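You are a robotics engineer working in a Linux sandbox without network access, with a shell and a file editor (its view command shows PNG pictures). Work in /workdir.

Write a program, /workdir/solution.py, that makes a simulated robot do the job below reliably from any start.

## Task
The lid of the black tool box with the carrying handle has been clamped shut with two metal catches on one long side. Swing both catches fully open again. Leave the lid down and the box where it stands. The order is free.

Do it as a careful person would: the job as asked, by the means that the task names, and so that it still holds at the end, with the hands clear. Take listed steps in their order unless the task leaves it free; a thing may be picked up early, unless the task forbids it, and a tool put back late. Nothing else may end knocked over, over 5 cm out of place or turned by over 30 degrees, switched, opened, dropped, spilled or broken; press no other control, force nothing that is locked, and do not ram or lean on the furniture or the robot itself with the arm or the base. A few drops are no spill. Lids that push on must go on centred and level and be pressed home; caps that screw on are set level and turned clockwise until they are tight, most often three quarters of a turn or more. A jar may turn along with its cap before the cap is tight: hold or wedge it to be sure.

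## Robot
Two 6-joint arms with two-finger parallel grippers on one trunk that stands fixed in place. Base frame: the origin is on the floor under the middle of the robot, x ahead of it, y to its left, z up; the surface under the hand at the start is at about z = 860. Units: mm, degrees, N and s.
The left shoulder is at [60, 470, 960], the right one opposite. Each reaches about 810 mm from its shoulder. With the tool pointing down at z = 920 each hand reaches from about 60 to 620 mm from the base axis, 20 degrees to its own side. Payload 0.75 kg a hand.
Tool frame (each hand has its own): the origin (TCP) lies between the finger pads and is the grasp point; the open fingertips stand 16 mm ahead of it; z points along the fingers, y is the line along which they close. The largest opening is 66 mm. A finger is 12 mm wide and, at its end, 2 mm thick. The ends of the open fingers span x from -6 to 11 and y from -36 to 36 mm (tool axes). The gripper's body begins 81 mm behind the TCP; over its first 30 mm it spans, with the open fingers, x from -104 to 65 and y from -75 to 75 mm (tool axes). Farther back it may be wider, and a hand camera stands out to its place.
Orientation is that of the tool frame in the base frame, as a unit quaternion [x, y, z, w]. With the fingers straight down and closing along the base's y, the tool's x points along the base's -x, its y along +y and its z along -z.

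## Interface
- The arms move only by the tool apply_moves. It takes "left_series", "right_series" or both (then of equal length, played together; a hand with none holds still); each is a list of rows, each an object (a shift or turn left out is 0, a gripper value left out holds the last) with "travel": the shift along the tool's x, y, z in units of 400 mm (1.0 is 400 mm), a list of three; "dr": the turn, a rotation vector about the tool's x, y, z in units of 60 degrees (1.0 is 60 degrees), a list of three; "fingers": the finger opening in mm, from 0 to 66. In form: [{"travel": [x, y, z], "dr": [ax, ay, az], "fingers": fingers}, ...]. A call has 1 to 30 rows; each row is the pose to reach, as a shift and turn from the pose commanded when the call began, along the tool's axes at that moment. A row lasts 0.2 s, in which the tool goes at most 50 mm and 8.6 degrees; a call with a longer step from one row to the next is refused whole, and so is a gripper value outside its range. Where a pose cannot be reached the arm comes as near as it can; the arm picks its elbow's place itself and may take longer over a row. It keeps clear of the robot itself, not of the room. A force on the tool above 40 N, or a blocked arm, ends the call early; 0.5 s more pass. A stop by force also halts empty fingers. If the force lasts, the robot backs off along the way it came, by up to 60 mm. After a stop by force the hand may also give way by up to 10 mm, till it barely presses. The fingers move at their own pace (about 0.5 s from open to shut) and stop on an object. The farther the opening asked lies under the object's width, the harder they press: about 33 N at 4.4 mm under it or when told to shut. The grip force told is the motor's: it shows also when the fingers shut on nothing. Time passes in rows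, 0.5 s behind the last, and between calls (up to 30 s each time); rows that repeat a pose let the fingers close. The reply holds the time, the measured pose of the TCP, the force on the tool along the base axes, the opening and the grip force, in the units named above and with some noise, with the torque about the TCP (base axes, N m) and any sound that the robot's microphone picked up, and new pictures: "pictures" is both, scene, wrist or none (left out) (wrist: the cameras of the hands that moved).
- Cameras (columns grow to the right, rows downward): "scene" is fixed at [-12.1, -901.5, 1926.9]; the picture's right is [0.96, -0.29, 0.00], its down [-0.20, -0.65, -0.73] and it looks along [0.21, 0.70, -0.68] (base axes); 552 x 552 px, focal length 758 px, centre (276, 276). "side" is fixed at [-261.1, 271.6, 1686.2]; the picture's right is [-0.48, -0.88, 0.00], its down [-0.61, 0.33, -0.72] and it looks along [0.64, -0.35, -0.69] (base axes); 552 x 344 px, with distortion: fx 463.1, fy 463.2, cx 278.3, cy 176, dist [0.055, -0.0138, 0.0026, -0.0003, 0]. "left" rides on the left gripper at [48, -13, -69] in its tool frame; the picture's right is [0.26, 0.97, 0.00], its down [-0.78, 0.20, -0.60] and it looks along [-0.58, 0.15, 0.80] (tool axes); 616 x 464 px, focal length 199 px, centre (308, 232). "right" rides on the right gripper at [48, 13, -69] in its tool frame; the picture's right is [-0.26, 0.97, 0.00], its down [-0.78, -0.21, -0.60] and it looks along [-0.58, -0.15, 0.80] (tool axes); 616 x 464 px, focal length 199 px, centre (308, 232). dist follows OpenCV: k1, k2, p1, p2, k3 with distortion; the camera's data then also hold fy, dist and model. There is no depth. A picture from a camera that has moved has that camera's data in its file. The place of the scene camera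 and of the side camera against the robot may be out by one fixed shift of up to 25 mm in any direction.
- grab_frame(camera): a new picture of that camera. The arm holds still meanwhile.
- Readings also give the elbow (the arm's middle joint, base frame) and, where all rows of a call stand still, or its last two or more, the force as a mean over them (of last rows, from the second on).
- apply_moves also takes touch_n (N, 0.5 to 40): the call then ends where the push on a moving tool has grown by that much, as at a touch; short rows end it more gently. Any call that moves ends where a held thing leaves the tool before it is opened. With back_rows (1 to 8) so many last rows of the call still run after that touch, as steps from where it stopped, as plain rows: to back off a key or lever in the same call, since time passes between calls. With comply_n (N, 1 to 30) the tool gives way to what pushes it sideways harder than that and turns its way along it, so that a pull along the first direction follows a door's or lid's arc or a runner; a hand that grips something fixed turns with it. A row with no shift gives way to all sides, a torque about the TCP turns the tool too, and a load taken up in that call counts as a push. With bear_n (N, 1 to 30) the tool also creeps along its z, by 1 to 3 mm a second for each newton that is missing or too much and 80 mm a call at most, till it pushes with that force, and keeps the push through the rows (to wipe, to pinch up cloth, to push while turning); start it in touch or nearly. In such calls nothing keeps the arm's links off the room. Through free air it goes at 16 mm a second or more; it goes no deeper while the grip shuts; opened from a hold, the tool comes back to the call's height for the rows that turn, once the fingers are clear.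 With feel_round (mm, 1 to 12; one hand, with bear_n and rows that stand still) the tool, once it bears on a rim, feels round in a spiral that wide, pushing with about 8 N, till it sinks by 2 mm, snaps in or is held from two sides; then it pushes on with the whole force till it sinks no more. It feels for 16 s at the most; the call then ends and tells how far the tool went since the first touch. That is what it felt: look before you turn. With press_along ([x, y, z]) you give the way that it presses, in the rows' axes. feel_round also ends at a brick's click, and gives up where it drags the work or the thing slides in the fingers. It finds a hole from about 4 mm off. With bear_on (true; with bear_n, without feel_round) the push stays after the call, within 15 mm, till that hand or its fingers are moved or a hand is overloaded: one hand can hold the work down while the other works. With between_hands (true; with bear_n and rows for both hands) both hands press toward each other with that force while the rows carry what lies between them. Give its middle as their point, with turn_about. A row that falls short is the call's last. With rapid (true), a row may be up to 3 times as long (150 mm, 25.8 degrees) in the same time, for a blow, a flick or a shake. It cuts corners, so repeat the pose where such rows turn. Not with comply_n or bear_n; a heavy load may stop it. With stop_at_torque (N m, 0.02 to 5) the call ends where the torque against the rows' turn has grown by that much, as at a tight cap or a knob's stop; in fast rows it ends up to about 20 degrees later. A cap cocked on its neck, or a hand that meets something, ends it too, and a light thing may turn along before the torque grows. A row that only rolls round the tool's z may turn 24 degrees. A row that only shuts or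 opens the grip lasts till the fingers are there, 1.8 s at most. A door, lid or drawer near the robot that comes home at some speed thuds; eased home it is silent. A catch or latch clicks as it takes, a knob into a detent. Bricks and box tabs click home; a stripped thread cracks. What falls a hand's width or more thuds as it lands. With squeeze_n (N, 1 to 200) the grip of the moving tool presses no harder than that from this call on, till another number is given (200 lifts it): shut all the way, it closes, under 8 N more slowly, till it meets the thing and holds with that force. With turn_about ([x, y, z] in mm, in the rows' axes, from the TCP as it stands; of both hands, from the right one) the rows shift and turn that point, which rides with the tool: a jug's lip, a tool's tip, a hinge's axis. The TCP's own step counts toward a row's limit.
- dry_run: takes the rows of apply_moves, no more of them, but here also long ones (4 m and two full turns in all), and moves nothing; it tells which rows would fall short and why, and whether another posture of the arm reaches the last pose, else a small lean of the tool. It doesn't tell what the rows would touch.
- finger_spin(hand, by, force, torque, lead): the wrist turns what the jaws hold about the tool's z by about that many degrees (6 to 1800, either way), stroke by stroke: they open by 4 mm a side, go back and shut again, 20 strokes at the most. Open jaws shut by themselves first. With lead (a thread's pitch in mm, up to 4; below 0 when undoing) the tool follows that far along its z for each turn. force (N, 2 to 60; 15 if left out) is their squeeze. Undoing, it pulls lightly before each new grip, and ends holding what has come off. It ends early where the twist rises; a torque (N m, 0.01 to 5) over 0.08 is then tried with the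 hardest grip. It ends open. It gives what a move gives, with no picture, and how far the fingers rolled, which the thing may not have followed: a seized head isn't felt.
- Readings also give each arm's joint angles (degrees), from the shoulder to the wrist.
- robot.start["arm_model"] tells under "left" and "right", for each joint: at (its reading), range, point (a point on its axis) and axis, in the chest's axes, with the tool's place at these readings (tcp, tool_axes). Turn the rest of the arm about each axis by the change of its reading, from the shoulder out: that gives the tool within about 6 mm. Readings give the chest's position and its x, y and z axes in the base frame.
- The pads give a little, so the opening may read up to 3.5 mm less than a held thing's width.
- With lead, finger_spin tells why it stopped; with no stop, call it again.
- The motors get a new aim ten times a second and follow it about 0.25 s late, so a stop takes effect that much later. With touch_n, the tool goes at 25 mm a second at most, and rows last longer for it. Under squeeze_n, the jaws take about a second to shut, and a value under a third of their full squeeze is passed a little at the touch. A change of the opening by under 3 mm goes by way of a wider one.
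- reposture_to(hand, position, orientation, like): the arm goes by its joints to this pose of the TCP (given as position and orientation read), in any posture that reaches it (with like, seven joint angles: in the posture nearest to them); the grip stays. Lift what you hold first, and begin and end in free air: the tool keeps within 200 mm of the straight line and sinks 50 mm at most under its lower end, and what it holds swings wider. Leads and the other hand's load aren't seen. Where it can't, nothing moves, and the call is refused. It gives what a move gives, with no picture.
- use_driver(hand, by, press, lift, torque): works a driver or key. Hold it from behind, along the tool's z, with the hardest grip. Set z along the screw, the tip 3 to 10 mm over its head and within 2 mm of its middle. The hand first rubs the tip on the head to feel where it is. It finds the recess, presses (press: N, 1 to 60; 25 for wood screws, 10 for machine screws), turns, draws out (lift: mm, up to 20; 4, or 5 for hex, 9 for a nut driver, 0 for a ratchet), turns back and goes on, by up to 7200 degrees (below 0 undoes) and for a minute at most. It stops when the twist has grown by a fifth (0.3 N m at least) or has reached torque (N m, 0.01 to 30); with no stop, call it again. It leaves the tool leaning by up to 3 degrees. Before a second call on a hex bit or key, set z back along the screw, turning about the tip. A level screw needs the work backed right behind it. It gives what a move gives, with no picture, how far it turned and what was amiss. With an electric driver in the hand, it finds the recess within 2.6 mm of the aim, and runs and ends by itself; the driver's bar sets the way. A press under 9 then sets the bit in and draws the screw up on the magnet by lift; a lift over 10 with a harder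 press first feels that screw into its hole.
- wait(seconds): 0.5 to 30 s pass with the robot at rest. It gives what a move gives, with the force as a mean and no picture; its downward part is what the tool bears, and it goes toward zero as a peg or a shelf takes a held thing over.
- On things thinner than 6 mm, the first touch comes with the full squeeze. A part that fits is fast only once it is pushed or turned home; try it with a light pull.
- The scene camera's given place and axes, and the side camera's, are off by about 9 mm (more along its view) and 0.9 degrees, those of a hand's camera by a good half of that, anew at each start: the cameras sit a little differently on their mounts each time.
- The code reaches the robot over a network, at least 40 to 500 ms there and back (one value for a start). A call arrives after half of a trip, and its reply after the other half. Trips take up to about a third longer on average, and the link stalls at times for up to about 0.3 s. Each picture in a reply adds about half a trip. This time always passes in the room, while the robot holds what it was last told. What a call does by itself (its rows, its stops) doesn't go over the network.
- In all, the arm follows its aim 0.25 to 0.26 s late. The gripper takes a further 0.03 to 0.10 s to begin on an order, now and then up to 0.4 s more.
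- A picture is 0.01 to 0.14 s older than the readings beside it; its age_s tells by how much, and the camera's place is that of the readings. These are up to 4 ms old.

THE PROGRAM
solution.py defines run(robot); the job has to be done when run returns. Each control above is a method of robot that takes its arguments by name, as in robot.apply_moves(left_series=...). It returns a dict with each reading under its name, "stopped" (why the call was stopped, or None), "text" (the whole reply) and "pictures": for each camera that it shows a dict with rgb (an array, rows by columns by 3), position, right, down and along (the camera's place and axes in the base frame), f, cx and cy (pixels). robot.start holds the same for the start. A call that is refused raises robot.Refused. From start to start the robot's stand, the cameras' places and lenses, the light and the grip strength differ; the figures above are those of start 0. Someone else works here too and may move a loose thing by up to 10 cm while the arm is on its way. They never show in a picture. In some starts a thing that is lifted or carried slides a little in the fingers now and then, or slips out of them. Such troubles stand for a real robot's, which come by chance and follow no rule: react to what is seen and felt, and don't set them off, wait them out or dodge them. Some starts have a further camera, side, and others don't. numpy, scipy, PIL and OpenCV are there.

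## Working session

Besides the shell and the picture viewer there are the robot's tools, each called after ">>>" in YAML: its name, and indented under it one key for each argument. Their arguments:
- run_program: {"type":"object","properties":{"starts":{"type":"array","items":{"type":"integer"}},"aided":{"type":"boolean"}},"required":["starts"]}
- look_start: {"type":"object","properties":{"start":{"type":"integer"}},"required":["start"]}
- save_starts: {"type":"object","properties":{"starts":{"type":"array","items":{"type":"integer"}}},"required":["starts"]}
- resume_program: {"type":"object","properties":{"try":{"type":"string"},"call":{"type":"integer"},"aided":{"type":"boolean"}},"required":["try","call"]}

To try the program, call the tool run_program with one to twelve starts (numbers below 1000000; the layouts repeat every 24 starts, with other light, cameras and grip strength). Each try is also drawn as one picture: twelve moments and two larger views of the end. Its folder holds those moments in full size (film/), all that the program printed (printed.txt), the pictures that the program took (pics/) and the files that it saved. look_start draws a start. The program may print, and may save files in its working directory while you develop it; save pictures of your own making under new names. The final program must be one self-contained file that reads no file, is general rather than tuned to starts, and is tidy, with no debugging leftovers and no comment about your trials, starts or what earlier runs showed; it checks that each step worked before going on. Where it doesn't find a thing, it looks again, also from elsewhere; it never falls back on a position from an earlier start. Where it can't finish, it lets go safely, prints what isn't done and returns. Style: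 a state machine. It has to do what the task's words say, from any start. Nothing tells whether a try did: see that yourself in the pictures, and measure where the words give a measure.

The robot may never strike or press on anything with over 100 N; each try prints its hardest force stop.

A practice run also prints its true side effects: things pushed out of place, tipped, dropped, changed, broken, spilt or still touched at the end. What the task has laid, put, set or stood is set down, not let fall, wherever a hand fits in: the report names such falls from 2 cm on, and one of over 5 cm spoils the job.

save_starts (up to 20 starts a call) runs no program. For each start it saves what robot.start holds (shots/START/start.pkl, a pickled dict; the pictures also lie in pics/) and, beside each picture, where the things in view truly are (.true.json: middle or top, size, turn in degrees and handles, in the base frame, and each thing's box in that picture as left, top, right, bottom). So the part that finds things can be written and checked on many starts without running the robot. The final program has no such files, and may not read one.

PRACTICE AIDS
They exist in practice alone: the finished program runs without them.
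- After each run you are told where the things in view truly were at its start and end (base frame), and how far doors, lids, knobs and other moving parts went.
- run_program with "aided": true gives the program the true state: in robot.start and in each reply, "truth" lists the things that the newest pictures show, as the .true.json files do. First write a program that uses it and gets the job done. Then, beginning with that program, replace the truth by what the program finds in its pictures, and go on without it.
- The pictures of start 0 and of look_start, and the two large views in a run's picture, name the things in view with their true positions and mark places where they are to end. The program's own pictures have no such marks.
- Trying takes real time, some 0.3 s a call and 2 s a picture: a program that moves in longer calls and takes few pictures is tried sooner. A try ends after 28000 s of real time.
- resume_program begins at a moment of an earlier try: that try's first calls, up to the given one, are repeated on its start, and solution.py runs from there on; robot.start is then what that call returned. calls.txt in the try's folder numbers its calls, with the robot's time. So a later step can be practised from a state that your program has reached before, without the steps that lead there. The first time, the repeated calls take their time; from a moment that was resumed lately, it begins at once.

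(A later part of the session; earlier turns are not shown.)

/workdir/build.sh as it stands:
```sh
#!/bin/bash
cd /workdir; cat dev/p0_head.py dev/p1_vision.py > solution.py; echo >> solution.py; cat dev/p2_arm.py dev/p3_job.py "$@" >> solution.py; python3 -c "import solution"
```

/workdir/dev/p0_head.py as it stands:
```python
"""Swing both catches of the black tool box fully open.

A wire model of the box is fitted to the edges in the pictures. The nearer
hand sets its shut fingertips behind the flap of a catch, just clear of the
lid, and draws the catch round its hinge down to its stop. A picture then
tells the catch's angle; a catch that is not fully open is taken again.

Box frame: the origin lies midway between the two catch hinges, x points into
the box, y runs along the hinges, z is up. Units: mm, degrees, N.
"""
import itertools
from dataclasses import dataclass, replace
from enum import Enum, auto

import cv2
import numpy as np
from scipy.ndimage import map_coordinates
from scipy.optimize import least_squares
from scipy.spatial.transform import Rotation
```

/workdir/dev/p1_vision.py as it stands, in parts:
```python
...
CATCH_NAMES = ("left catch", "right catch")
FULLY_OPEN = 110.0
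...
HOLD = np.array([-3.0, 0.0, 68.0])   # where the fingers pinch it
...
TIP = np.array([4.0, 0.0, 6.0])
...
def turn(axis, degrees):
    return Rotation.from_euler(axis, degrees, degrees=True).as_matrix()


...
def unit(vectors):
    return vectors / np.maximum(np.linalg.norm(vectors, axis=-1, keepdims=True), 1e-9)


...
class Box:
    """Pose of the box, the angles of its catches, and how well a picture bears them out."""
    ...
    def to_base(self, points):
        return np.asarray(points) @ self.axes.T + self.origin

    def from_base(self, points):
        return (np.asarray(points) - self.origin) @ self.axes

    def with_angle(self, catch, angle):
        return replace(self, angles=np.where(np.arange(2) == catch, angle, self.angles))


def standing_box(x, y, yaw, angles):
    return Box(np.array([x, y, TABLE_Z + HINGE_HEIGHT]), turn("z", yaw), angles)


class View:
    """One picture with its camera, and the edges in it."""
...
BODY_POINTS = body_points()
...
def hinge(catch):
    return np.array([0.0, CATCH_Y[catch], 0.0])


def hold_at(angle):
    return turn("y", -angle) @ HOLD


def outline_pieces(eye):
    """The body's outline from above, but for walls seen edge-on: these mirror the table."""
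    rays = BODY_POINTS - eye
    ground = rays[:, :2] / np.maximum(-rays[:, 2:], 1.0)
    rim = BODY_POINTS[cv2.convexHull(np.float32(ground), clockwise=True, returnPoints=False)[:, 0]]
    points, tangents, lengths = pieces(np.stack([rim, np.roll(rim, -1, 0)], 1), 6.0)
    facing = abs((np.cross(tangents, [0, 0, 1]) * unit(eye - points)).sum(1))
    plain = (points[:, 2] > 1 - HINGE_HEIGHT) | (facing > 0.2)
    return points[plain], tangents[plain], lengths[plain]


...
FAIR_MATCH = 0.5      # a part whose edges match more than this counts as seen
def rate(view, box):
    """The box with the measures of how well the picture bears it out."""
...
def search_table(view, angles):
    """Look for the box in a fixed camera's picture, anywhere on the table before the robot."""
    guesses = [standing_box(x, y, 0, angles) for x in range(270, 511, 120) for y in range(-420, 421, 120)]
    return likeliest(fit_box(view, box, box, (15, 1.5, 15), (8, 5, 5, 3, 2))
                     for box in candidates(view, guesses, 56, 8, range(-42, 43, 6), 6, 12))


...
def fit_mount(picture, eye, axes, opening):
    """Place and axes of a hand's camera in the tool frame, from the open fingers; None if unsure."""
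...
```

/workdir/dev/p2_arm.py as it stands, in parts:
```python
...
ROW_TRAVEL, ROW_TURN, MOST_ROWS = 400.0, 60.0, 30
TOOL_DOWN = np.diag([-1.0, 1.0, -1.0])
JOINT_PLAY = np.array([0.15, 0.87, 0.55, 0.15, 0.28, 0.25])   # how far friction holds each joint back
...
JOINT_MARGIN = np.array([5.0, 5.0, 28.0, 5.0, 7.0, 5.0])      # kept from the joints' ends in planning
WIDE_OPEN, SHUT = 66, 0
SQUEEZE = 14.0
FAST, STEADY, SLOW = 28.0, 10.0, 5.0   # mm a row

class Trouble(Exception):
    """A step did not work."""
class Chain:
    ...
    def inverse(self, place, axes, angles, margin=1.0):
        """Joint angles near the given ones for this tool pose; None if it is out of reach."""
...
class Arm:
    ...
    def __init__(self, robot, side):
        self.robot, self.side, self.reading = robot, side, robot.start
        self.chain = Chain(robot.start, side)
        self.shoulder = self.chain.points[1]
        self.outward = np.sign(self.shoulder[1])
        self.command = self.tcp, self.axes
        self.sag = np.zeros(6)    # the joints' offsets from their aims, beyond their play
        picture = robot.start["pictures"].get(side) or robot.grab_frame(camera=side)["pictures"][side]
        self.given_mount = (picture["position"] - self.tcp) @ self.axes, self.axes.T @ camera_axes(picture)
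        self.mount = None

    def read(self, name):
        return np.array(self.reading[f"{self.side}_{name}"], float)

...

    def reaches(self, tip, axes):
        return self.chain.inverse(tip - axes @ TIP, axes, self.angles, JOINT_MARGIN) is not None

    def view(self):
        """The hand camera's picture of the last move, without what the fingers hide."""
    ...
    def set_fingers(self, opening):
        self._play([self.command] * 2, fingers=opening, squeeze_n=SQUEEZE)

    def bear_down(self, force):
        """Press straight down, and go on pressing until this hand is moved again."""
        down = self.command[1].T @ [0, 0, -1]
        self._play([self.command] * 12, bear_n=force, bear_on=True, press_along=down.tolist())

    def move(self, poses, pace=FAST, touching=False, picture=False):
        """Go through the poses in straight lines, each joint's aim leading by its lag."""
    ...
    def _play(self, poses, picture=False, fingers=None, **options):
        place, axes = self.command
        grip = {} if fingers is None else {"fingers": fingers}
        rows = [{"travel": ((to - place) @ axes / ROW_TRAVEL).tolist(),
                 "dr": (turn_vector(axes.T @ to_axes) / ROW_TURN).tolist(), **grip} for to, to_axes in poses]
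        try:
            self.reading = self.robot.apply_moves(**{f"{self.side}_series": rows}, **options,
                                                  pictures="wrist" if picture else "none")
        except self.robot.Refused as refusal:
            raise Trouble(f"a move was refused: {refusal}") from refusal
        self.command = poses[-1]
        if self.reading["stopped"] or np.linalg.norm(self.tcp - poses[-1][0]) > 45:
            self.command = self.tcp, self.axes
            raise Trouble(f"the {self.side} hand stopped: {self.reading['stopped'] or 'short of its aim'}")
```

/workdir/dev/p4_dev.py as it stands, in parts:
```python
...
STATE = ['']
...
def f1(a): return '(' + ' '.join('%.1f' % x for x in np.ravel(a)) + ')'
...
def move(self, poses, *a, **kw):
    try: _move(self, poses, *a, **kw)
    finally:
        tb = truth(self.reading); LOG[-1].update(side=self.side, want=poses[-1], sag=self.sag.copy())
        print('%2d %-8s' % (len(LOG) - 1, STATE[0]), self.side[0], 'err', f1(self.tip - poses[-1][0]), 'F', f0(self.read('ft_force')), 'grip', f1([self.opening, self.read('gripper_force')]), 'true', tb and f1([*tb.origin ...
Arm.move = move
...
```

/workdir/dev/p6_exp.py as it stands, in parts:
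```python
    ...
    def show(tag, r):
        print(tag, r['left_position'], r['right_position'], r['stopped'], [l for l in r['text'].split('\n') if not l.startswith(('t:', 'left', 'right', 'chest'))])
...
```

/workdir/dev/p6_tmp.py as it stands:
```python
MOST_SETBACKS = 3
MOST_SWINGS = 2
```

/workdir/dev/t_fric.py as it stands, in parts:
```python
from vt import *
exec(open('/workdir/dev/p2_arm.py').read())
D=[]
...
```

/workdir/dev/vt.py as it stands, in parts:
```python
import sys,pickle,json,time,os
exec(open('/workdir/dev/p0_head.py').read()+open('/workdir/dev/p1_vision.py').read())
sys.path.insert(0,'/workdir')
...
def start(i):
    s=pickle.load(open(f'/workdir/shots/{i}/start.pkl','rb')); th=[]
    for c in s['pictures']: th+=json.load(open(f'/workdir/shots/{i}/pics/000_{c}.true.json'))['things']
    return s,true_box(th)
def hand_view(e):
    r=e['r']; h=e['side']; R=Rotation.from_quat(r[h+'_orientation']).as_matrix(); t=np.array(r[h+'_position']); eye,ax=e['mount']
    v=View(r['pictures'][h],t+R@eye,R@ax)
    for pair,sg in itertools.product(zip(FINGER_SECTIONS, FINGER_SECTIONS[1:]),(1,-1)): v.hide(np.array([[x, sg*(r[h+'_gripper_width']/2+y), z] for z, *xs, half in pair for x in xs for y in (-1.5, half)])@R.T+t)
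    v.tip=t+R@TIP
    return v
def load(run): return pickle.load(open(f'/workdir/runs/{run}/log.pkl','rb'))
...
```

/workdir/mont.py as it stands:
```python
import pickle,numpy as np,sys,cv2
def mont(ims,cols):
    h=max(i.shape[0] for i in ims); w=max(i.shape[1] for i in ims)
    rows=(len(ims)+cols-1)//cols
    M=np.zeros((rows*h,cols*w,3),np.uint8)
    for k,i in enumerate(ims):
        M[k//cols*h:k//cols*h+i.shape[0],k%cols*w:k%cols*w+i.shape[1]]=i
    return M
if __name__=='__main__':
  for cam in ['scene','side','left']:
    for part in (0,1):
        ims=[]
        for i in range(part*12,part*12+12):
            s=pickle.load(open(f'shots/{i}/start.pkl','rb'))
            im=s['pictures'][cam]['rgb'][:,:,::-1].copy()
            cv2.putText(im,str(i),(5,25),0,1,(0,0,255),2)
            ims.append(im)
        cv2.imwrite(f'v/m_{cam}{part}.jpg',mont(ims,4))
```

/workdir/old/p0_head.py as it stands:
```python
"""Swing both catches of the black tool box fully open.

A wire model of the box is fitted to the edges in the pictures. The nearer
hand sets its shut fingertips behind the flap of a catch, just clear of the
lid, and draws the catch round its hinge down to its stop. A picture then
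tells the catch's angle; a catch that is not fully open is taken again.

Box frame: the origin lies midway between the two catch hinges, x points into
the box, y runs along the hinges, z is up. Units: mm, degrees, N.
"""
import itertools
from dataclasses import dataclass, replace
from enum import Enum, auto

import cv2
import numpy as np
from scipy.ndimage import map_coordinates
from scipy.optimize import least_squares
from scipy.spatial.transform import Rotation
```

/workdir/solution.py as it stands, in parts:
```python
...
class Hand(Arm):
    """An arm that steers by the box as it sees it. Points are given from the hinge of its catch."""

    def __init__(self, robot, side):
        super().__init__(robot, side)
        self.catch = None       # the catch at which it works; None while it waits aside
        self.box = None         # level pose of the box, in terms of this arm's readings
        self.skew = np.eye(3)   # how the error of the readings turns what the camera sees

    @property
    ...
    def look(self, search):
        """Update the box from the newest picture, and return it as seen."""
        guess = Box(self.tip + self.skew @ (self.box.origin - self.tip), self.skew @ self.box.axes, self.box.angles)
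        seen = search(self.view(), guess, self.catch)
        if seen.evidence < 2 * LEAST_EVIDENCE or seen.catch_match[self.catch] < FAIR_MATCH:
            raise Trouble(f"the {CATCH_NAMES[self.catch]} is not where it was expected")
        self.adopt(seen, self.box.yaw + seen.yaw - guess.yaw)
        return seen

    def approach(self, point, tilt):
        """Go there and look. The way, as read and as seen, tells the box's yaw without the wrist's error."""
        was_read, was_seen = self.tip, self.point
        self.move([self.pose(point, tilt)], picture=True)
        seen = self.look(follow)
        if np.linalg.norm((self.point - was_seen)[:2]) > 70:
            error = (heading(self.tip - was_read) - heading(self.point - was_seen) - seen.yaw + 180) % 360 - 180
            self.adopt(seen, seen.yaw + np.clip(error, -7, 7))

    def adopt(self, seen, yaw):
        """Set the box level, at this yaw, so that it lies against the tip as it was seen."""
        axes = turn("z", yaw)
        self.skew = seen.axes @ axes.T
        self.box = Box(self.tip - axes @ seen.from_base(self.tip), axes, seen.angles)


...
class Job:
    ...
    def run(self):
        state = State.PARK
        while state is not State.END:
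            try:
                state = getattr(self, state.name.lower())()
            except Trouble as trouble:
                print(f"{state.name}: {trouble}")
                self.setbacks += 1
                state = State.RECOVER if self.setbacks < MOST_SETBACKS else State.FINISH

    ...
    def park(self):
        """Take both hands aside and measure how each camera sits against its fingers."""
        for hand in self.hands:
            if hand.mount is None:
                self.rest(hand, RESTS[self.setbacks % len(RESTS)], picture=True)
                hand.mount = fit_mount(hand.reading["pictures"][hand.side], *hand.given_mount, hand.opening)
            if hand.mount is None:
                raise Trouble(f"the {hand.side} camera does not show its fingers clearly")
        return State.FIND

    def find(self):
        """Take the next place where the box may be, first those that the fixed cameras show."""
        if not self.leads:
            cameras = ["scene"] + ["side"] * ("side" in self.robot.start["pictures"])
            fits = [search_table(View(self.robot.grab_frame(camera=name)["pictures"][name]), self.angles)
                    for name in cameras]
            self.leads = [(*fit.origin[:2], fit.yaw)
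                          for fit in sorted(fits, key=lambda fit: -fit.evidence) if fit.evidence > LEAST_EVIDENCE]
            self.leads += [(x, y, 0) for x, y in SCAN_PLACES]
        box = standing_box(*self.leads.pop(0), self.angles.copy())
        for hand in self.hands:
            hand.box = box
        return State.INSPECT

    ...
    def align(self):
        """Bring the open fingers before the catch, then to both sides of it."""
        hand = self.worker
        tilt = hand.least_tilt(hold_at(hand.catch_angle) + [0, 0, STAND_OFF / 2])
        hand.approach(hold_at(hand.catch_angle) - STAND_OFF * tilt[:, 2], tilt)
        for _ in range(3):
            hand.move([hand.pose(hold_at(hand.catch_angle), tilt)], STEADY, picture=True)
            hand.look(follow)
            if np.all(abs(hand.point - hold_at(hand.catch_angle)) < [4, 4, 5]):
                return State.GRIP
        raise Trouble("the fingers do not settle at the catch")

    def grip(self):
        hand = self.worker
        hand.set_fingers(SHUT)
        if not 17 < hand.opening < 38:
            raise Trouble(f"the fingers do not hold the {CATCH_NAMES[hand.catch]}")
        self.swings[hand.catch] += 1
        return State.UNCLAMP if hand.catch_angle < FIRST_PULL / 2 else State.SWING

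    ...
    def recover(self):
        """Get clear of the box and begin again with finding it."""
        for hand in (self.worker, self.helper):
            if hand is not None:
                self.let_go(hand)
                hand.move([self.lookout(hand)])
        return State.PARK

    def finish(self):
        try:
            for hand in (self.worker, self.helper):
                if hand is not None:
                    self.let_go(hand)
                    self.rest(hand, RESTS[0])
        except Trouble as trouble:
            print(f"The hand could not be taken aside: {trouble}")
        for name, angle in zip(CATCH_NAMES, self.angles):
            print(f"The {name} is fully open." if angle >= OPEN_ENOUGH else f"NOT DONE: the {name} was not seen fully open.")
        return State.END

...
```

>>> resume_program:
  try: "013_start8"
  call: 6

```text
start 8: the program ran to its end; ended at 66 s after 10 calls; force stops 1, the hardest at 40 N; side effects: none; picture: runs/015_start8/film.png
truly, at the start (base frame, mm): left catch middle [406.0, 184.0, 1012.0], turned to -0.0 degrees (shut 0.0, open 110.0); right catch middle [406.0, 16.0, 1012.0], turned to -0.0 degrees (shut 0.0, open 110.0); black spares box lid middle [499.0, 100.0, 1026.0], turned to -0.0 degrees (shut 0.0, open 105.0); black spares box middle [500.0, 100.0, 921.0], turned -90.0 degrees
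truly, at the end (base frame, mm): left catch middle [406.0, 184.0, 1012.0], turned to -0.0 degrees (shut 0.0, open 110.0); right catch middle [406.0, 16.0, 1012.0], turned to -0.0 degrees (shut 0.0, open 110.0); black spares box lid middle [499.0, 100.0, 1026.0], turned to -0.0 degrees (shut 0.0, open 105.0); black spares box middle [500.0, 100.0, 921.0], turned -90.0 degrees
truly, parts that move: left catch turns from 0 (shut) to 110 (open) degrees: -0 at the start, -0 to -0 on the way, -0 at the end; right catch turns from 0 (shut) to 110 (open) degrees: -0 at the start, -0 to -0 on the way, -0 at the end; black spares box lid turns from 0 (shut) to 105 (open) degrees: -0 at the start, -0 to -0 on the way, -0 at the end
start [294.9, 193.8, 1139.8] [296.5, -18.2, 1129.2] None []
wait [295.0, 193.4, 1139.8] [296.3, -17.7, 1130.1] None []
touch [295.0, 193.4, 1139.8] [296.3, -17.2, 1126.4] stopped in row 1 (right hand): the force on the tool changed by as much as was asked; the commanded pose now lies on the row's line, as far along as the tool got ["stopped in row 1 (right hand): the force on the tool changed by as much as was asked; the commanded pose now lies on the row's line, as far along as the tool got"]
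wait [295.1, 193.3, 1140.3] [296.3, -17.3, 1127.2] None []
touch [295.2, 193.1, 1140.4] [296.5, -16.9, 1127.1] stopped in row 2 (right hand): the force on the tool changed by as much as was asked; the commanded pose now lies on the row's line, as far along as the tool got ["stopped in row 2 (right hand): the force on the tool changed by as much as was asked; the commanded pose now lies on the row's line, as far along as the tool got"]
wait [295.2, 192.9, 1140.8] [296.5, -17.0, 1128.4] None []
up [294.7, 193.8, 1295.9] [296.5, -17.0, 1128.7] None []
down [296.6, 190.0, 1138.1] [296.7, -16.8, 1128.9] None []
down [295.7, 191.2, 1078.0] [296.6, -16.8, 1129.1] None []
in [306.9, 108.8, 1091.7] [310.9, -33.5, 1139.3] stopped in row 13 (left hand): the force on the tool passed its limit at 40 N (the readings are from after the stop) (hand on the other arm); the commanded pose is now the measured one ['stops so far: 1, the hardest at 40 N', 'stopped in row 13 (left hand): the force on the tool passed its limit at 40 N (the readings are from after the stop) (hand on the other arm); the commanded pose is now the measured one']
out [298.9, 236.1, 1086.9] [309.3, -31.8, 1138.9] None ['stops so far: 1, the hardest at 40 N']
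```

```bash
cd /workdir/dev && python3 - <<'E'
from vt import *
for run,h in (('012_start8','right'),('012_start6','right'),('010_start8','right')):
    L=load(run); print(run,[(k,round(e['r'][h+'_position'][2]))+(('STOP',) if e['r']['stopped'] else ()) for k,e in enumerate(L[:40]) if k>5 and h+'_position' in e['r']])
E
```

```text
012_start8 [(6, 1153), (7, 1154), (8, 1154), (9, 1154), (10, 1154, 'STOP'), (11, 1154), (12, 1154), (13, 1154), (16, 1154), (17, 1154), (18, 1154), (19, 1154), (20, 1154), (21, 1154), (22, 1154, 'STOP'), (23, 1154), (24, 1154), (25, 1154), (28, 1154)]
012_start6 [(6, 1154), (7, 1154), (8, 1154), (9, 1155), (10, 1154, 'STOP'), (11, 1154), (12, 1155), (13, 1155), (16, 1155), (17, 1155), (18, 1155), (19, 1155), (20, 1155), (21, 1155), (22, 1155), (23, 1155), (24, 1155), (25, 1155), (26, 1155)]
010_start8 [(6, 1154), (7, 1154), (8, 1154), (9, 1154), (10, 1154), (13, 1154), (14, 1155), (15, 1155), (16, 1155), (17, 1155), (18, 1155), (21, 1155), (22, 1155), (23, 1155), (24, 1155), (25, 1155), (26, 1155), (29, 1155), (30, 1155), (31, 1155), (32, 1155), (33, 1155, 'STOP'), (34, 1155), (37, 1155), (38, 1155), (39, 1155)]
```

```bash
cd /workdir && python3 - <<'E'
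def sub(path, a, b):
    s=open(path).read(); assert a in s, (path,a); open(path,'w').write(s.replace(a,b))
sub('dev/p1_vision.py','''    """The body's outline from above, but for walls seen edge-on: these mirror the table."""
    rays = BODY_POINTS - eye
    ground = rays[:, :2] / np.maximum(-rays[:, 2:], 1.0)
    rim = BODY_POINTS[cv2.convexHull(np.float32(ground), clockwise=True, returnPoints=False)[:, 0]]
''','''    """The body's outline, but for the foot of walls seen edge-on: these mirror the table."""
    away = unit(eye - np.clip(eye, BODY_POINTS.min(0), BODY_POINTS.max(0)))
    across = unit(np.cross([1, 1, 0], away))
    rays = (BODY_POINTS - eye) @ np.array([across, np.cross(away, across), away]).T
    flat = rays[:, :2] / np.maximum(-rays[:, 2:], 1.0)
    rim = BODY_POINTS[cv2.convexHull(np.float32(flat), clockwise=True, returnPoints=False)[:, 0]]
''')
sub('dev/p2_arm.py','''
    def bear_down(self, force):
        """Press straight down, and go on pressing until this hand is moved again."""
        down = self.command[1].T @ [0, 0, -1]
        self._play([self.command] * 12, bear_n=force, bear_on=True, press_along=down.tolist())
''','')
sub('dev/p2_arm.py','''    def reaches(self, tip, axes):
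        return self.chain.inverse(tip - axes @ TIP, axes, self.angles, JOINT_MARGIN) is not None
''','''    def elbow_bend(self, tip, axes):
        """How far the elbow is bent at this pose; 0 if it is out of reach."""
        angles = self.chain.inverse(tip - axes @ TIP, axes, self.angles, JOINT_MARGIN)
        return 0.0 if angles is None else angles[2]
''')
sub('dev/p2_arm.py','''        if self.reading["stopped"] or np.linalg.norm(self.tcp - poses[-1][0]) > 45:''','''        if self.reading["stopped"] or np.linalg.norm(self.tcp - poses[-1][0]) > 70:''')
E
cat > dev/p0_head.py <<'E'
"""Swing both catches of the black tool box fully open.

A wire model of the box is fitted to the edges in the pictures. One hand
presses on the lid so that the box cannot slide. The other pinches a catch by
its sides and swings it round its hinge down to its stop. A picture then tells
the catch's angle, and the hands change roles.

Box frame: the origin lies midway between the two catch hinges, x points into
the box, y runs along the hinges, z is up. Units: mm, degrees, N.
"""
import itertools
from dataclasses import dataclass, replace
from enum import Enum, auto

import cv2
import numpy as np
from scipy.ndimage import map_coordinates
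from scipy.optimize import least_squares
from scipy.spatial.transform import Rotation

E
cat > dev/p3_job.py <<'E'

# --------------------------------------------------------- steering by sight
LEAST_EVIDENCE = 60.0
LEAST_LEAN = 25
EASY_BEND = 55.0   # with a straighter elbow, friction alone comes near the force limit


def heading(vector):
    return np.degrees(np.arctan2(vector[1], vector[0]))


class Hand(Arm):
    """An arm that steers by the box as it sees it. Points are given from the hinge of its catch."""

    def __init__(self, robot, side):
        super().__init__(robot, side)
        self.catch = None       # the catch at which it works; None while it waits aside
        self.box = None         # level pose of the box, in terms of this arm's readings
        self.skew = np.eye(3)   # how the error of the readings turns what the camera sees

    @property
    def point(self):
        return self.box.from_base(self.tip) - hinge(self.catch)

    @property
    def tilt(self):
        """The tool's axes in the box frame."""
        return (self.skew @ self.box.axes).T @ self.axes

    @property
    def catch_angle(self):
        return self.box.angles[self.catch]

    def pose(self, point, tilt):
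        return self.box.to_base(hinge(self.catch) + point), self.skew @ self.box.axes @ tilt

    def easy_tilt(self, catch, point, roll=0):
        """A tilt toward the shoulder that lets the arm reach the point at ease; None if none reaches it."""
        place, best, most = self.box.to_base(hinge(catch) + point), None, 0.0
        for more in range(0, 33, 2):
            tilt = turn("x", -self.outward * (roll + 0.6 * more)) @ turn("y", -LEAST_LEAN - more) @ TOOL_DOWN
            bend = self.elbow_bend(place, self.skew @ self.box.axes @ tilt)
            if bend > most:
                best, most = tilt, bend
            if bend > EASY_BEND:
                break
        return best

    def tilt_for(self, point, roll=0):
        tilt = self.easy_tilt(self.catch, point, roll)
        if tilt is None:
            raise Trouble(f"the box is out of the {self.side} hand's reach")
        return tilt

    def look(self, search):
        """Update the box from the newest picture, and return it as seen."""
        guess = Box(self.tip + self.skew @ (self.box.origin - self.tip), self.skew @ self.box.axes, self.box.angles)
        seen = search(self.view(), guess, self.catch)
        if seen.evidence < 2 * LEAST_EVIDENCE or seen.catch_match[self.catch] < FAIR_MATCH:
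            raise Trouble(f"the {CATCH_NAMES[self.catch]} is not where it was expected")
        self.adopt(seen, self.box.yaw + seen.yaw - guess.yaw)
        return seen

    def adopt(self, seen, yaw):
        """Set the box level, at this yaw, so that it lies against the tip as it was seen."""
        axes = turn("z", yaw)
        self.skew = seen.axes @ axes.T
        self.box = Box(self.tip - axes @ seen.from_base(self.tip), axes, seen.angles)

    def approach(self, point, tilt):
        """Go there and look. The way, as read and as seen, tells the box's yaw without the wrist's error."""
        was_read, was_seen = self.tip, self.point
        self.move([self.pose(point, tilt)], picture=True)
        seen = self.look(follow)
        if np.linalg.norm((self.point - was_seen)[:2]) > 70:
            error = (heading(self.tip - was_read) - heading(self.point - was_seen) - seen.yaw + 180) % 360 - 180
            self.adopt(seen, seen.yaw + np.clip(error, -7, 7))

    def turn_catch(self, angle, picture=False):
        """Carry the pinched catch round its hinge to this angle."""
        by = angle - self.catch_angle
        self.box = self.box.with_angle(self.catch, min(angle, FULLY_OPEN))
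        arc = [turn("y", -part) @ self.point for part in np.linspace(0, by, int(abs(by) / 5) + 2)[1:]]
        self.move([self.pose(point, self.tilt) for point in arc], GENTLE, touching=True, picture=picture)

    def rest(self, place, picture=False):
        self.move([(place * [1, self.outward, 1] + [0, self.shoulder[1], 0], TOOL_DOWN)], picture=picture)
        self.catch = None


# ------------------------------------------------------------------- the job
# Places of a waiting tip: x, y outward from its shoulder, z. The later ones give other views.
RESTS = np.array([[290.0, 0.0, 1150.0], [330.0, 50.0, 1180.0], [250.0, -40.0, 1160.0], [230.0, 110.0, 1170.0]])
# Places of the tip for looking at a catch, from its hinge; y is toward the arm's own side.
LOOKOUTS = np.array([[-110.0, 25.0, 160.0], [-95.0, 60.0, 185.0], [-130.0, 40.0, 145.0]])
# The hands scan the table round these places if the fixed cameras do not lead to the box.
SCAN_PLACES = [(380.0, y, 0.0) for y in (0.0, 240.0, -240.0)]
ON_LID = np.array([48.0, -8.0, 83.0])   # the tip of the helping hand, behind its catch
LID_PUSH = 12.0
ARM_GIVE = 6.5e-6      # mm that an arm yields for each N and square mm of its reach
STAND_OFF = 45.0       # how far a hand waits from what it is to touch
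PINCH_WIDTHS = 17.0, 40.0
FIRST_PULL = 18.0      # the swing pauses at this angle for a look
UNCLAMPED = 7.0        # from this angle on, a catch turns freely
OVERRUN = 5.0          # the swing aims this far past the stop
OPEN_ENOUGH = 106.0
FAR_LOOK_ERROR = 10.0  # of an angle read from a lookout
MOST_SWINGS, MOST_SETBACKS = 5, 12


class State(Enum):
    PARK = auto()
    FIND = auto()
    CHOOSE = auto()
    INSPECT = auto()
    STEADY = auto()
    ALIGN = auto()
    PINCH = auto()
    UNCLAMP = auto()
    SWING = auto()
    CHECK = auto()
    RECOVER = auto()
    FINISH = auto()
    END = auto()


class Job:
    def __init__(self, robot):
        self.robot = robot
        self.hands = [Hand(robot, side) for side in ("left", "right")]
        self.worker = None          # the hand that swings a catch
        self.helper = None          # the hand that steadies the box, if it can reach it
        self.leads = []             # places where the box may be, still to be looked at
        self.angles = np.zeros(2)   # of the catches, as last seen
        self.opened = [False, False]
        self.swings = [0, 0]
        self.setbacks = 0

    def run(self):
        steps = {State.PARK: self.park, State.FIND: self.find, State.CHOOSE: self.choose,
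                 State.INSPECT: self.inspect, State.STEADY: self.steady, State.ALIGN: self.align,
                 State.PINCH: self.pinch, State.UNCLAMP: self.unclamp, State.SWING: self.swing,
                 State.CHECK: self.check, State.RECOVER: self.recover, State.FINISH: self.finish}
        state = State.PARK
        while state is not State.END:
            try:
                state = steps[state]()
            except Trouble as trouble:
                print(f"{state.name}: {trouble}")
                self.setbacks += 1
                state = State.RECOVER if self.setbacks < MOST_SETBACKS else State.FINISH

    # ---------------------------------------------------------------- states
    def park(self):
        """Take both hands aside and measure how each camera sits against its fingers."""
        for hand in self.hands:
            if hand.mount is None:
                hand.rest(RESTS[self.setbacks % len(RESTS)], picture=True)
                hand.mount = fit_mount(hand.reading["pictures"][hand.side], *hand.given_mount, hand.opening)
            if hand.mount is None:
                raise Trouble(f"the {hand.side} camera does not show its fingers clearly")
        return State.FIND

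    def find(self):
        """Take the next place where the box may be, first those that the fixed cameras show."""
        if not self.leads:
            cameras = ["scene"] + ["side"] * ("side" in self.robot.start["pictures"])
            fits = [search_table(View(self.robot.grab_frame(camera=name)["pictures"][name]), self.angles)
                    for name in cameras]
            fits.sort(key=lambda fit: -fit.evidence)
            self.leads = [(*fit.origin[:2], fit.yaw) for fit in fits if fit.evidence > LEAST_EVIDENCE] + SCAN_PLACES
        lead = self.leads.pop(0)
        for hand in self.hands:
            hand.box = standing_box(*lead, self.angles)
        return State.CHOOSE

    def choose(self):
        """Give the next catch to the hand on its side, or failing that to the other one."""
        for catch, hand in [(0, 0), (1, 1), (0, 1), (1, 0)]:
            worker, other = self.hands[hand], self.hands[1 - hand]
            if (not self.opened[catch] and self.swings[catch] < MOST_SWINGS
                    and worker.easy_tilt(catch, HOLD + STAND_OFF * UP) is not None):
                break
        else:
            return State.FINISH
        helps = hand == catch and other.easy_tilt(1 - catch, ON_LID + STAND_OFF * UP, HELPER_ROLL) is not None
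        self.worker, self.helper = worker, other if helps else None
        posts = {other: 1 - catch if helps else None, worker: catch}
        if all(hand.catch == post for hand, post in posts.items()):
            return State.STEADY if helps else State.ALIGN
        if not helps:
            other.rest(RESTS[0])
        for hand, post in posts.items():
            hand.catch = post
        return State.INSPECT

    def inspect(self):
        """Each hand at the box looks at its catch from in front and above."""
        for hand in self.crew():
            lookout = LOOKOUTS[self.setbacks % len(LOOKOUTS)] * [1, hand.outward, 1]
            hand.move([hand.pose(lookout, hand.tilt_for(lookout, LOOKOUT_ROLL))], picture=True)
            hand.box = replace(hand.box, angles=self.angles)
            hand.look(search_near)
            self.leads = []
            self.note_angle(hand)
            self.opened[hand.catch] &= hand.catch_angle > OPEN_ENOUGH - FAR_LOOK_ERROR
        return State.CHOOSE

    def steady(self):
        """Set the helper's shut fingertips on the lid, and aim below it so that they press."""
        hand = self.helper
        spot = ON_LID * [1, hand.outward, 1]
        tilt = hand.tilt_for(spot + STAND_OFF * UP, HELPER_ROLL)
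        hand.set_fingers(SHUT)
        hand.move([hand.pose(spot + STAND_OFF * UP, tilt)])
        depth = LID_PUSH * ARM_GIVE * np.sum((hand.tip - hand.shoulder)[:2] ** 2)
        hand.move([hand.pose(spot - depth * UP, tilt)], GENTLE, touching=True)
        if abs(hand.point[2] - spot[2]) > 9:
            raise Trouble(f"the {hand.side} hand does not rest on the lid")
        return State.ALIGN

    def align(self):
        """Bring the open fingers before the catch, then to both sides of it."""
        hand = self.worker
        tilt = hand.tilt_for(hold_at(hand.catch_angle) + STAND_OFF / 3 * UP)
        hand.approach(hold_at(hand.catch_angle) - STAND_OFF * tilt[:, 2], tilt)
        for _ in range(4):
            hand.move([hand.pose(hold_at(hand.catch_angle), tilt)], GENTLE, picture=True)
            hand.look(follow)
            if np.all(abs(hand.point - hold_at(hand.catch_angle)) < [3.5, 4, 5]):
                return State.PINCH
        raise Trouble(f"the fingers do not settle at the {CATCH_NAMES[hand.catch]}")

    def pinch(self):
        hand = self.worker
        hand.set_fingers(SHUT)
        if not PINCH_WIDTHS[0] < hand.opening < PINCH_WIDTHS[1]:
            raise Trouble(f"the fingers do not hold the {CATCH_NAMES[hand.catch]}")
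        self.swings[hand.catch] += 1
        return State.UNCLAMP if hand.catch_angle < UNCLAMPED else State.SWING

    def unclamp(self):
        """Pull the catch a little way off the lid. If the box came along instead, slide it back."""
        hand = self.worker
        stood = hand.box.to_base(hinge(hand.catch))
        hand.turn_catch(FIRST_PULL, picture=True)
        hand.look(follow_pull)
        if hand.catch_angle < UNCLAMPED:
            back = (stood - hand.box.to_base(hinge(hand.catch))) * [1, 1, 0]
            hand.move([(hand.tip + back, hand.axes)], GENTLE, touching=True)
            raise Trouble(f"the {CATCH_NAMES[hand.catch]} did not give")
        return State.SWING

    def swing(self):
        """Swing the catch down to its stop. However that ends, the next look tells how far it got."""
        try:
            self.worker.turn_catch(FULLY_OPEN + OVERRUN)
        except Trouble as trouble:
            print(f"SWING: {trouble}")
        return State.CHECK

    def check(self):
        """Let go, and read the catch's angle from close by."""
        hand = self.worker
        hand.set_fingers(WIDE_OPEN)
        hand.move([(hand.tip - STAND_OFF * hand.axes[:, 2], hand.axes)], GENTLE, picture=True)
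        hand.look(follow)
        self.note_angle(hand)
        self.opened[hand.catch] = hand.catch_angle >= OPEN_ENOUGH
        self.let_go()
        return State.INSPECT

    def recover(self):
        """Get clear of the box and begin again with finding it."""
        self.leave()
        return State.PARK

    def finish(self):
        try:
            self.leave()
        except Trouble as trouble:
            print(f"NOT DONE: the hands are not aside: {trouble}")
        for name, opened in zip(CATCH_NAMES, self.opened):
            print(f"The {name} is fully open." if opened else f"NOT DONE: the {name} was not seen fully open.")
        return State.END

    # --------------------------------------------------------------- helpers
    def crew(self):
        """The hands that are at the box, the worker first."""
        return [hand for hand in (self.worker, self.helper) if hand is not None and hand.catch is not None]

    def note_angle(self, hand):
        self.angles = np.where(np.arange(2) == hand.catch, hand.catch_angle, self.angles)

    def let_go(self):
        """Free the catch and the lid, and raise the open hands over the box."""
        for hand in self.crew():
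            if hand is self.worker:
                hand.set_fingers(WIDE_OPEN)
            rise = ON_LID[2] + STAND_OFF - hand.point[2]
            if rise > 10:
                hand.move([(hand.tip + rise * UP - STAND_OFF / 3 * hand.axes[:, 2], hand.axes)], 2 * GENTLE)
            hand.set_fingers(WIDE_OPEN)

    def leave(self):
        self.let_go()
        for hand in self.crew():
            hand.rest(RESTS[0])


def run(robot):
    Job(robot).run()
E
python3 - <<'E'
def sub(path, a, b):
    s=open(path).read(); assert a in s, (path,a); open(path,'w').write(s.replace(a,b))
sub('/workdir/dev/p3_job.py','LID_PUSH = 12.0\n','LOOKOUT_ROLL, HELPER_ROLL = 5, 28       # outward, away from the other hand\nLID_PUSH = 12.0\n')
sub('/workdir/dev/p2_arm.py','FAST, STEADY, SLOW = 28.0, 10.0, 5.0 ','FAST, GENTLE = 28.0, 10.0 ')
sub('/workdir/dev/p2_arm.py','TOOL_DOWN = ','UP = np.array([0.0, 0.0, 1.0])\nTOOL_DOWN = ')
sub('/workdir/dev/p2_arm.py','''        self._play([self.command] * 2, fingers=opening, squeeze_n=SQUEEZE)''','''        if abs(self.opening - opening) > 3:
            self._play([self.command] * 2, fingers=opening, squeeze_n=SQUEEZE)''')
s=open('/workdir/dev/p4_dev.py').read(); open('/workdir/dev/p4_dev.py','w').write(s[:s.index('_bd = ')].replace("'grip', f1([self.opening, self.read('gripper_force')])","'grip %.1f elb %.0f' % (self.opening, self.angles[2]), ('z %.1f' % self.point[2] if STATE[0] == 'steady' else '')"))
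E
printf 'MOST_SETBACKS = 3\nMOST_SWINGS = 2\n' > dev/p6_tmp.py
./build.sh dev/p4_dev.py dev/p6_tmp.py; cd dev; python3 - <<'E'
from vt import *
L=load('013_start8')
for k,e in enumerate(L):
    if 'seen' in e:
        b=Box(**e['seen']); r=rate(hand_view(e),b); print(k,'%.0f %.0f'%(b.evidence,r.evidence),end=' | ')
E
```

```text
5 465 465 | 6 328 328 | 7 474 474 | 11 466 466 | 12 307 307 | 14 252 252 | 17 371 500 | 26 528 528 | 27 387 387 | 28 265 265 | 33 436 436 | 34 404 404 | 35 289 289 | 39 438 438 | 40 394 394 | 
```

>>> run_program:
  starts: [8,9,6]
  aided: true

```text
start 8: the program ran to its end; ended at 170 s after 38 calls; force stops 0; side effects: none; picture: runs/016_start8/film.png
truly, at the start (base frame, mm): left catch middle [406.0, 184.0, 1012.0], turned to -0.0 degrees (shut 0.0, open 110.0); right catch middle [406.0, 16.0, 1012.0], turned to -0.0 degrees (shut 0.0, open 110.0); black spares box lid middle [499.0, 100.0, 1026.0], turned to -0.0 degrees (shut 0.0, open 105.0); black spares box middle [500.0, 100.0, 921.0], turned -90.0 degrees
truly, at the end (base frame, mm): left catch middle [360.0, 182.0, 951.0], turned to 110.0 degrees (shut 0.0, open 110.0); right catch middle [360.0, 14.0, 951.0], turned to 110.0 degrees (shut 0.0, open 110.0)
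truly, parts that move: left catch turns from 0 (shut) to 110 (open) degrees: -0 at the start, -0 to 110 on the way, 110 at the end; right catch turns from 0 (shut) to 110 (open) degrees: -0 at the start, -0 to 110 on the way, 110 at the end; black spares box lid turns from 0 (shut) to 105 (open) degrees: -0 at the start, -0 to -0 on the way, -0 at the end; upright clamp handle slides from 0 (shut) to -43 (open) mm: 0 at the start, 0 to 0 on the way, 0 at the end; upper belt switch turns from -50 (shut) to 50 (open) degrees: 0 at the start, 0 to 0 on the way, 0 at the end; upright clamp screw turns from 0 (shut) to 3700 (open) degrees: 7.3 at the start, 7.3 to 7.3 on the way, 7.3 at the end; upright clamp pad slides from -58 (shut) to 42 (open) mm: 0.1 at the start, 0.1 to 0.1 on the way, 0.1 at the end

start 9: the program ran to its end; ended at 164 s after 40 calls; force stops 0; side effects: none; picture: runs/016_start9/film.png
truly, at the start (base frame, mm): left catch middle [406.0, 134.0, 1012.0], turned to -0.0 degrees (shut 0.0, open 110.0); right catch middle [406.0, -34.0, 1012.0], turned to -0.0 degrees (shut 0.0, open 110.0); black spares box lid middle [499.0, 50.0, 1026.0], turned to -0.0 degrees (shut 0.0, open 105.0); black spares box middle [500.0, 50.0, 921.0], turned -90.0 degrees
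truly, at the end (base frame, mm): left catch middle [361.0, 136.0, 951.0], turned to 110.0 degrees (shut 0.0, open 110.0); right catch middle [362.0, -32.0, 951.0], turned to 110.0 degrees (shut 0.0, open 110.0)
truly, parts that move: left catch turns from 0 (shut) to 110 (open) degrees: -0 at the start, -0 to 110 on the way, 110 at the end; right catch turns from 0 (shut) to 110 (open) degrees: -0 at the start, -0 to 110 on the way, 110 at the end; black spares box lid turns from 0 (shut) to 105 (open) degrees: -0 at the start, -0 to -0 on the way, -0 at the end; upright clamp handle slides from 0 (shut) to -43 (open) mm: 0 at the start, 0 to 0 on the way, 0 at the end; upright clamp screw turns from 0 (shut) to 3700 (open) degrees: 7.3 at the start, 7.3 to 7.3 on the way, 7.3 at the end

start 6: the program ran to its end; ended at 156 s after 39 calls; force stops 0; side effects: none; picture: runs/016_start6/film.png
truly, at the start (base frame, mm): left catch middle [356.0, 184.0, 1012.0], turned to -0.0 degrees (shut 0.0, open 110.0); right catch middle [356.0, 16.0, 1012.0], turned to -0.0 degrees (shut 0.0, open 110.0); black spares box lid middle [449.0, 100.0, 1026.0], turned to -0.0 degrees (shut 0.0, open 105.0); black spares box middle [450.0, 100.0, 921.0], turned -90.0 degrees; belt speed switch middle [647.0, -451.0, 920.0], turned to -45.0 degrees (shut -45.0, open 45.0); lower belt switch middle [647.0, -390.0, 920.0], turned to 0.0 degrees (shut -50.0, open 50.0); upper belt switch middle [647.0, -329.0, 920.0], turned to 0.0 degrees (shut -50.0, open 50.0)
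truly, at the end (base frame, mm): left catch middle [311.0, 183.0, 951.0], turned to 110.0 degrees (shut 0.0, open 110.0); right catch middle [312.0, 15.0, 951.0], turned to 110.0 degrees (shut 0.0, open 110.0); black spares box lid middle [452.0, 99.0, 1026.0], turned to -0.0 degrees (shut 0.0, open 105.0); belt speed switch middle [647.0, -451.0, 920.0], turned to -45.0 degrees (shut -45.0, open 45.0); lower belt switch middle [647.0, -390.0, 920.0], turned to 0.0 degrees (shut -50.0, open 50.0)
truly, parts that move: left catch turns from 0 (shut) to 110 (open) degrees: -0 at the start, -0 to 110 on the way, 110 at the end; right catch turns from 0 (shut) to 110 (open) degrees: -0 at the start, -0 to 110 on the way, 110 at the end; black spares box lid turns from 0 (shut) to 105 (open) degrees: -0 at the start, -0 to -0 on the way, -0 at the end; belt speed switch turns from -45 (shut) to 45 (open) degrees: -45 at the start, -45 to -45 on the way, -45 at the end; lower belt switch turns from -50 (shut) to 50 (open) degrees: 0 at the start, 0 to 0 on the way, 0 at the end; upper belt switch turns from -50 (shut) to 50 (open) degrees: 0 at the start, 0 to 0 on the way, 0 at the end; upright clamp handle slides from 0 (shut) to -43 (open) mm: 0 at the start, 0 to 0 on the way, 0 at the end; upright clamp screw turns from 0 (shut) to 3700 (open) degrees: 7.3 at the start, 7.3 to 7.3 on the way, 7.3 at the end
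```

```bash
cd /workdir && cat runs/016_start8/out.txt | sed -E 's/ rot \([^)]*\)//'
```

```text
 1 park     l err (1.1 0.5 -2.0) F (12 -3 9) grip 66.1 elb 93  true None
  mount (-3.3 -4.3 8.6 2.1 -0.2 0.6)
 2 park     r err (0.5 0.2 -2.4) F (12 -0 12) grip 66.1 elb 93  true None
  mount (-0.5 -4.3 -4.4 -1.2 0.4 -0.1)
 5 inspect  l err (-2.2 -1.0 1.5) F (-4 12 -7) grip 66.1 elb 92  true (403.0 100.0 -0.0 -0.0 -0.0)
      tip (-107.0 9.6 164.5) jump (5.3 -14.4 3.1) yaw 0.1 ang (0.0 0.0) ev 451 m 0.77 0.66
 6 inspect  r err (-0.7 3.4 -7.2) F (-5 -23 -14) grip 66.1 elb 57  true (403.0 100.0 -0.0 -0.0 -0.0)
      tip (-111.7 -33.9 153.3) jump (-1.0 -12.3 0.5) yaw 0.1 ang (0.0 1.7) ev 430 m 0.79 0.70
 7 steady   r fingers (0.0 20.0) true (403.0 100.0 -0.0 -0.0 -0.0)
 8 steady   r err (0.5 -0.3 0.3) F (-16 -19 -8) grip 0.0 elb 57 z 128.3 true (403.0 100.0 -0.0 -0.0 -0.0)
 9 steady   r err (3.5 1.9 31.1) F (7 11 22) grip 0.0 elb 71 z 83.5 true (404.0 100.0 -0.0 -0.0 -0.0)
10 align    l err (-0.1 -0.1 -0.6) F (-11 10 -7) grip 66.1 elb 89  true (404.0 100.0 -0.0 -0.0 -0.0)
      tip (-23.8 -1.3 106.5) jump (-1.7 -1.2 -1.7) yaw -0.9 ang (0.0 0.0) ev 496 m 0.72 0.77
11 align    l err (1.1 2.0 -2.9) F (-2 -0 4) grip 66.1 elb 94  true (404.0 100.0 -0.0 -0.0 -0.0)
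      tip (-2.5 1.1 64.9) jump (-0.6 -0.9 -0.2) yaw -0.0 ang (0.0 0.0) ev 283 m 0.54 0.70
12 pinch    l fingers (27.5 12.1) true (403.5 100.0 -0.3 0.3 -0.0)
13 unclamp  l err (1.9 0.2 0.8) F (13 -12 5) grip 27.5 elb 97  true (403.5 100.0 -0.3 15.6 -0.0)
      tip (-20.1 -0.4 61.7) jump (0.4 -0.7 0.8) yaw 0.6 ang (15.5 0.0) ev 255 m 0.64 0.72
14 swing    l err (-0.9 2.1 2.4) F (-8 9 9) grip 25.9 elb 115  true (403.5 100.0 -0.3 110.0 -0.0)
15 check    l fingers (66.1 0.0) true (403.5 100.0 -0.3 110.0 0.0)
16 check    l err (0.8 -1.0 2.7) F (2 0 -10) grip 66.1 elb 112  true (403.5 100.0 -0.3 110.0 -0.0)
      tip (-73.4 1.5 15.2) jump (0.7 -1.5 1.1) yaw 0.5 ang (110.2 0.0) ev 492 m 0.83 0.92
16 check    l fingers (66.1 0.1) true (403.5 100.0 -0.3 110.0 -0.0)
17 check    l err (-1.2 -1.7 -0.6) F (-6 11 -10) grip 66.1 elb 92  true (403.5 100.0 -0.3 110.0 -0.0)
17 check    l fingers (66.1 0.0) true (403.5 100.0 -0.3 110.0 -0.0)
18 check    r err (-1.2 -0.2 -0.9) F (-0 -1 -10) grip 0.0 elb 66  true (403.5 100.0 -0.3 110.0 -0.0)
19 check    r fingers (66.1 0.1) true (403.5 100.0 -0.3 110.0 -0.0)
20 inspect  l err (-1.5 0.0 -2.2) F (7 -12 7) grip 66.1 elb 97  true (403.5 100.0 -0.3 110.0 -0.0)
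      tip (-109.6 26.2 157.4) jump (1.8 1.1 -0.3) yaw 1.4 ang (109.6 0.0) ev 474 m 0.77 0.91
21 inspect  r err (-1.9 1.3 -0.5) F (-6 -24 -14) grip 66.1 elb 57  true (403.5 100.0 -0.3 110.0 -0.0)
      tip (-111.8 -23.9 159.6) jump (0.1 -0.1 0.1) yaw -1.2 ang (110.5 1.8) ev 401 m 0.78 0.69
22 steady   l fingers (0.0 18.3) true (403.5 100.0 -0.3 110.0 -0.0)
23 steady   l err (2.6 2.0 3.4) F (-14 7 -6) grip 0.0 elb 90 z 131.4 true (403.5 100.0 -0.3 110.0 -0.0)
24 steady   l err (4.2 -0.1 26.0) F (4 0 30) grip 0.0 elb 100 z 90.8 true (405.0 98.0 -0.0 110.0 -0.0)
25 align    r err (0.5 0.9 -1.8) F (-9 -22 -8) grip 66.1 elb 57  true (405.0 98.0 -0.0 110.0 -0.0)
      tip (-34.4 -4.3 99.5) jump (-1.5 -0.1 -1.2) yaw -1.1 ang (115.0 2.3) ev 352 m 0.72 0.75
26 align    r err (-0.3 -0.1 0.8) F (-2 -5 3) grip 66.1 elb 58  true (405.0 98.0 -0.0 110.0 -0.0)
      tip (-5.3 -0.6 69.4) jump (0.8 -0.5 0.8) yaw -1.3 ang (115.0 1.0) ev 283 m 0.59 0.75
27 pinch    r fingers (29.5 12.8) true (405.0 98.0 -0.0 110.0 0.2)
28 unclamp  r err (1.3 -0.5 1.7) F (11 26 6) grip 29.2 elb 62  true (405.0 98.0 -0.0 110.0 14.5)
      tip (-22.9 0.2 64.2) jump (0.1 0.9 0.5) yaw -1.2 ang (115.0 14.8) ev 291 m 0.77 0.64
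29 swing    r err (-6.5 1.1 0.7) F (-8 -2 8) grip 25.7 elb 79  true (405.0 98.0 -0.0 110.0 110.0)
30 check    r fingers (65.7 0.1) true (405.0 98.0 -0.0 110.0 110.0)
31 check    r err (1.9 -1.8 1.5) F (6 16 -2) grip 65.7 elb 81  true (405.0 98.0 -0.0 110.0 110.0)
      tip (-83.3 -8.3 2.9) jump (-0.0 1.1 0.8) yaw -1.4 ang (111.8 110.7) ev 558 m 0.85 0.74
31 check    r fingers (65.7 0.0) true (405.0 98.0 -0.0 110.0 110.0)
32 check    r err (-0.1 1.0 -0.7) F (-5 -23 -12) grip 65.7 elb 59  true (405.0 98.0 -0.0 110.0 110.0)
32 check    r fingers (65.7 0.1) true (405.0 98.0 -0.0 110.0 110.0)
33 check    l err (0.6 -0.8 -2.6) F (0 -2 -10) grip 0.0 elb 94  true (405.0 98.0 -0.0 110.0 110.0)
34 check    l fingers (66.1 0.0) true (405.0 98.0 -0.0 110.0 110.0)
35 inspect  r err (-0.7 0.7 1.1) F (-0 -0 -9) grip 65.7 elb 55  true (405.0 98.0 -0.0 110.0 110.0)
      tip (-110.1 -22.4 163.3) jump (0.6 1.9 2.2) yaw -1.4 ang (109.6 110.0) ev 457 m 0.79 0.92
36 inspect  l err (-2.0 0.4 1.3) F (2 -0 -8) grip 66.1 elb 97  true (405.0 98.0 -0.0 110.0 110.0)
      tip (-113.0 28.3 162.7) jump (-1.1 2.9 1.5) yaw -0.4 ang (108.9 109.5) ev 487 m 0.76 0.90
36 finish   r fingers (65.7 0.1) true (405.0 98.0 -0.0 110.0 110.0)
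36 finish   r fingers (65.7 0.1) true (405.0 98.0 -0.0 110.0 110.0)
36 finish   l fingers (66.1 0.0) true (405.0 98.0 -0.0 110.0 110.0)
37 finish   r err (-2.4 0.5 4.9) F (-7 1 -8) grip 65.7 elb 92  true (405.0 98.0 -0.0 110.0 110.0)
38 finish   l err (-1.8 0.7 0.4) F (-9 -1 -11) grip 66.1 elb 93  true None
The left catch is fully open.
The right catch is fully open.
```

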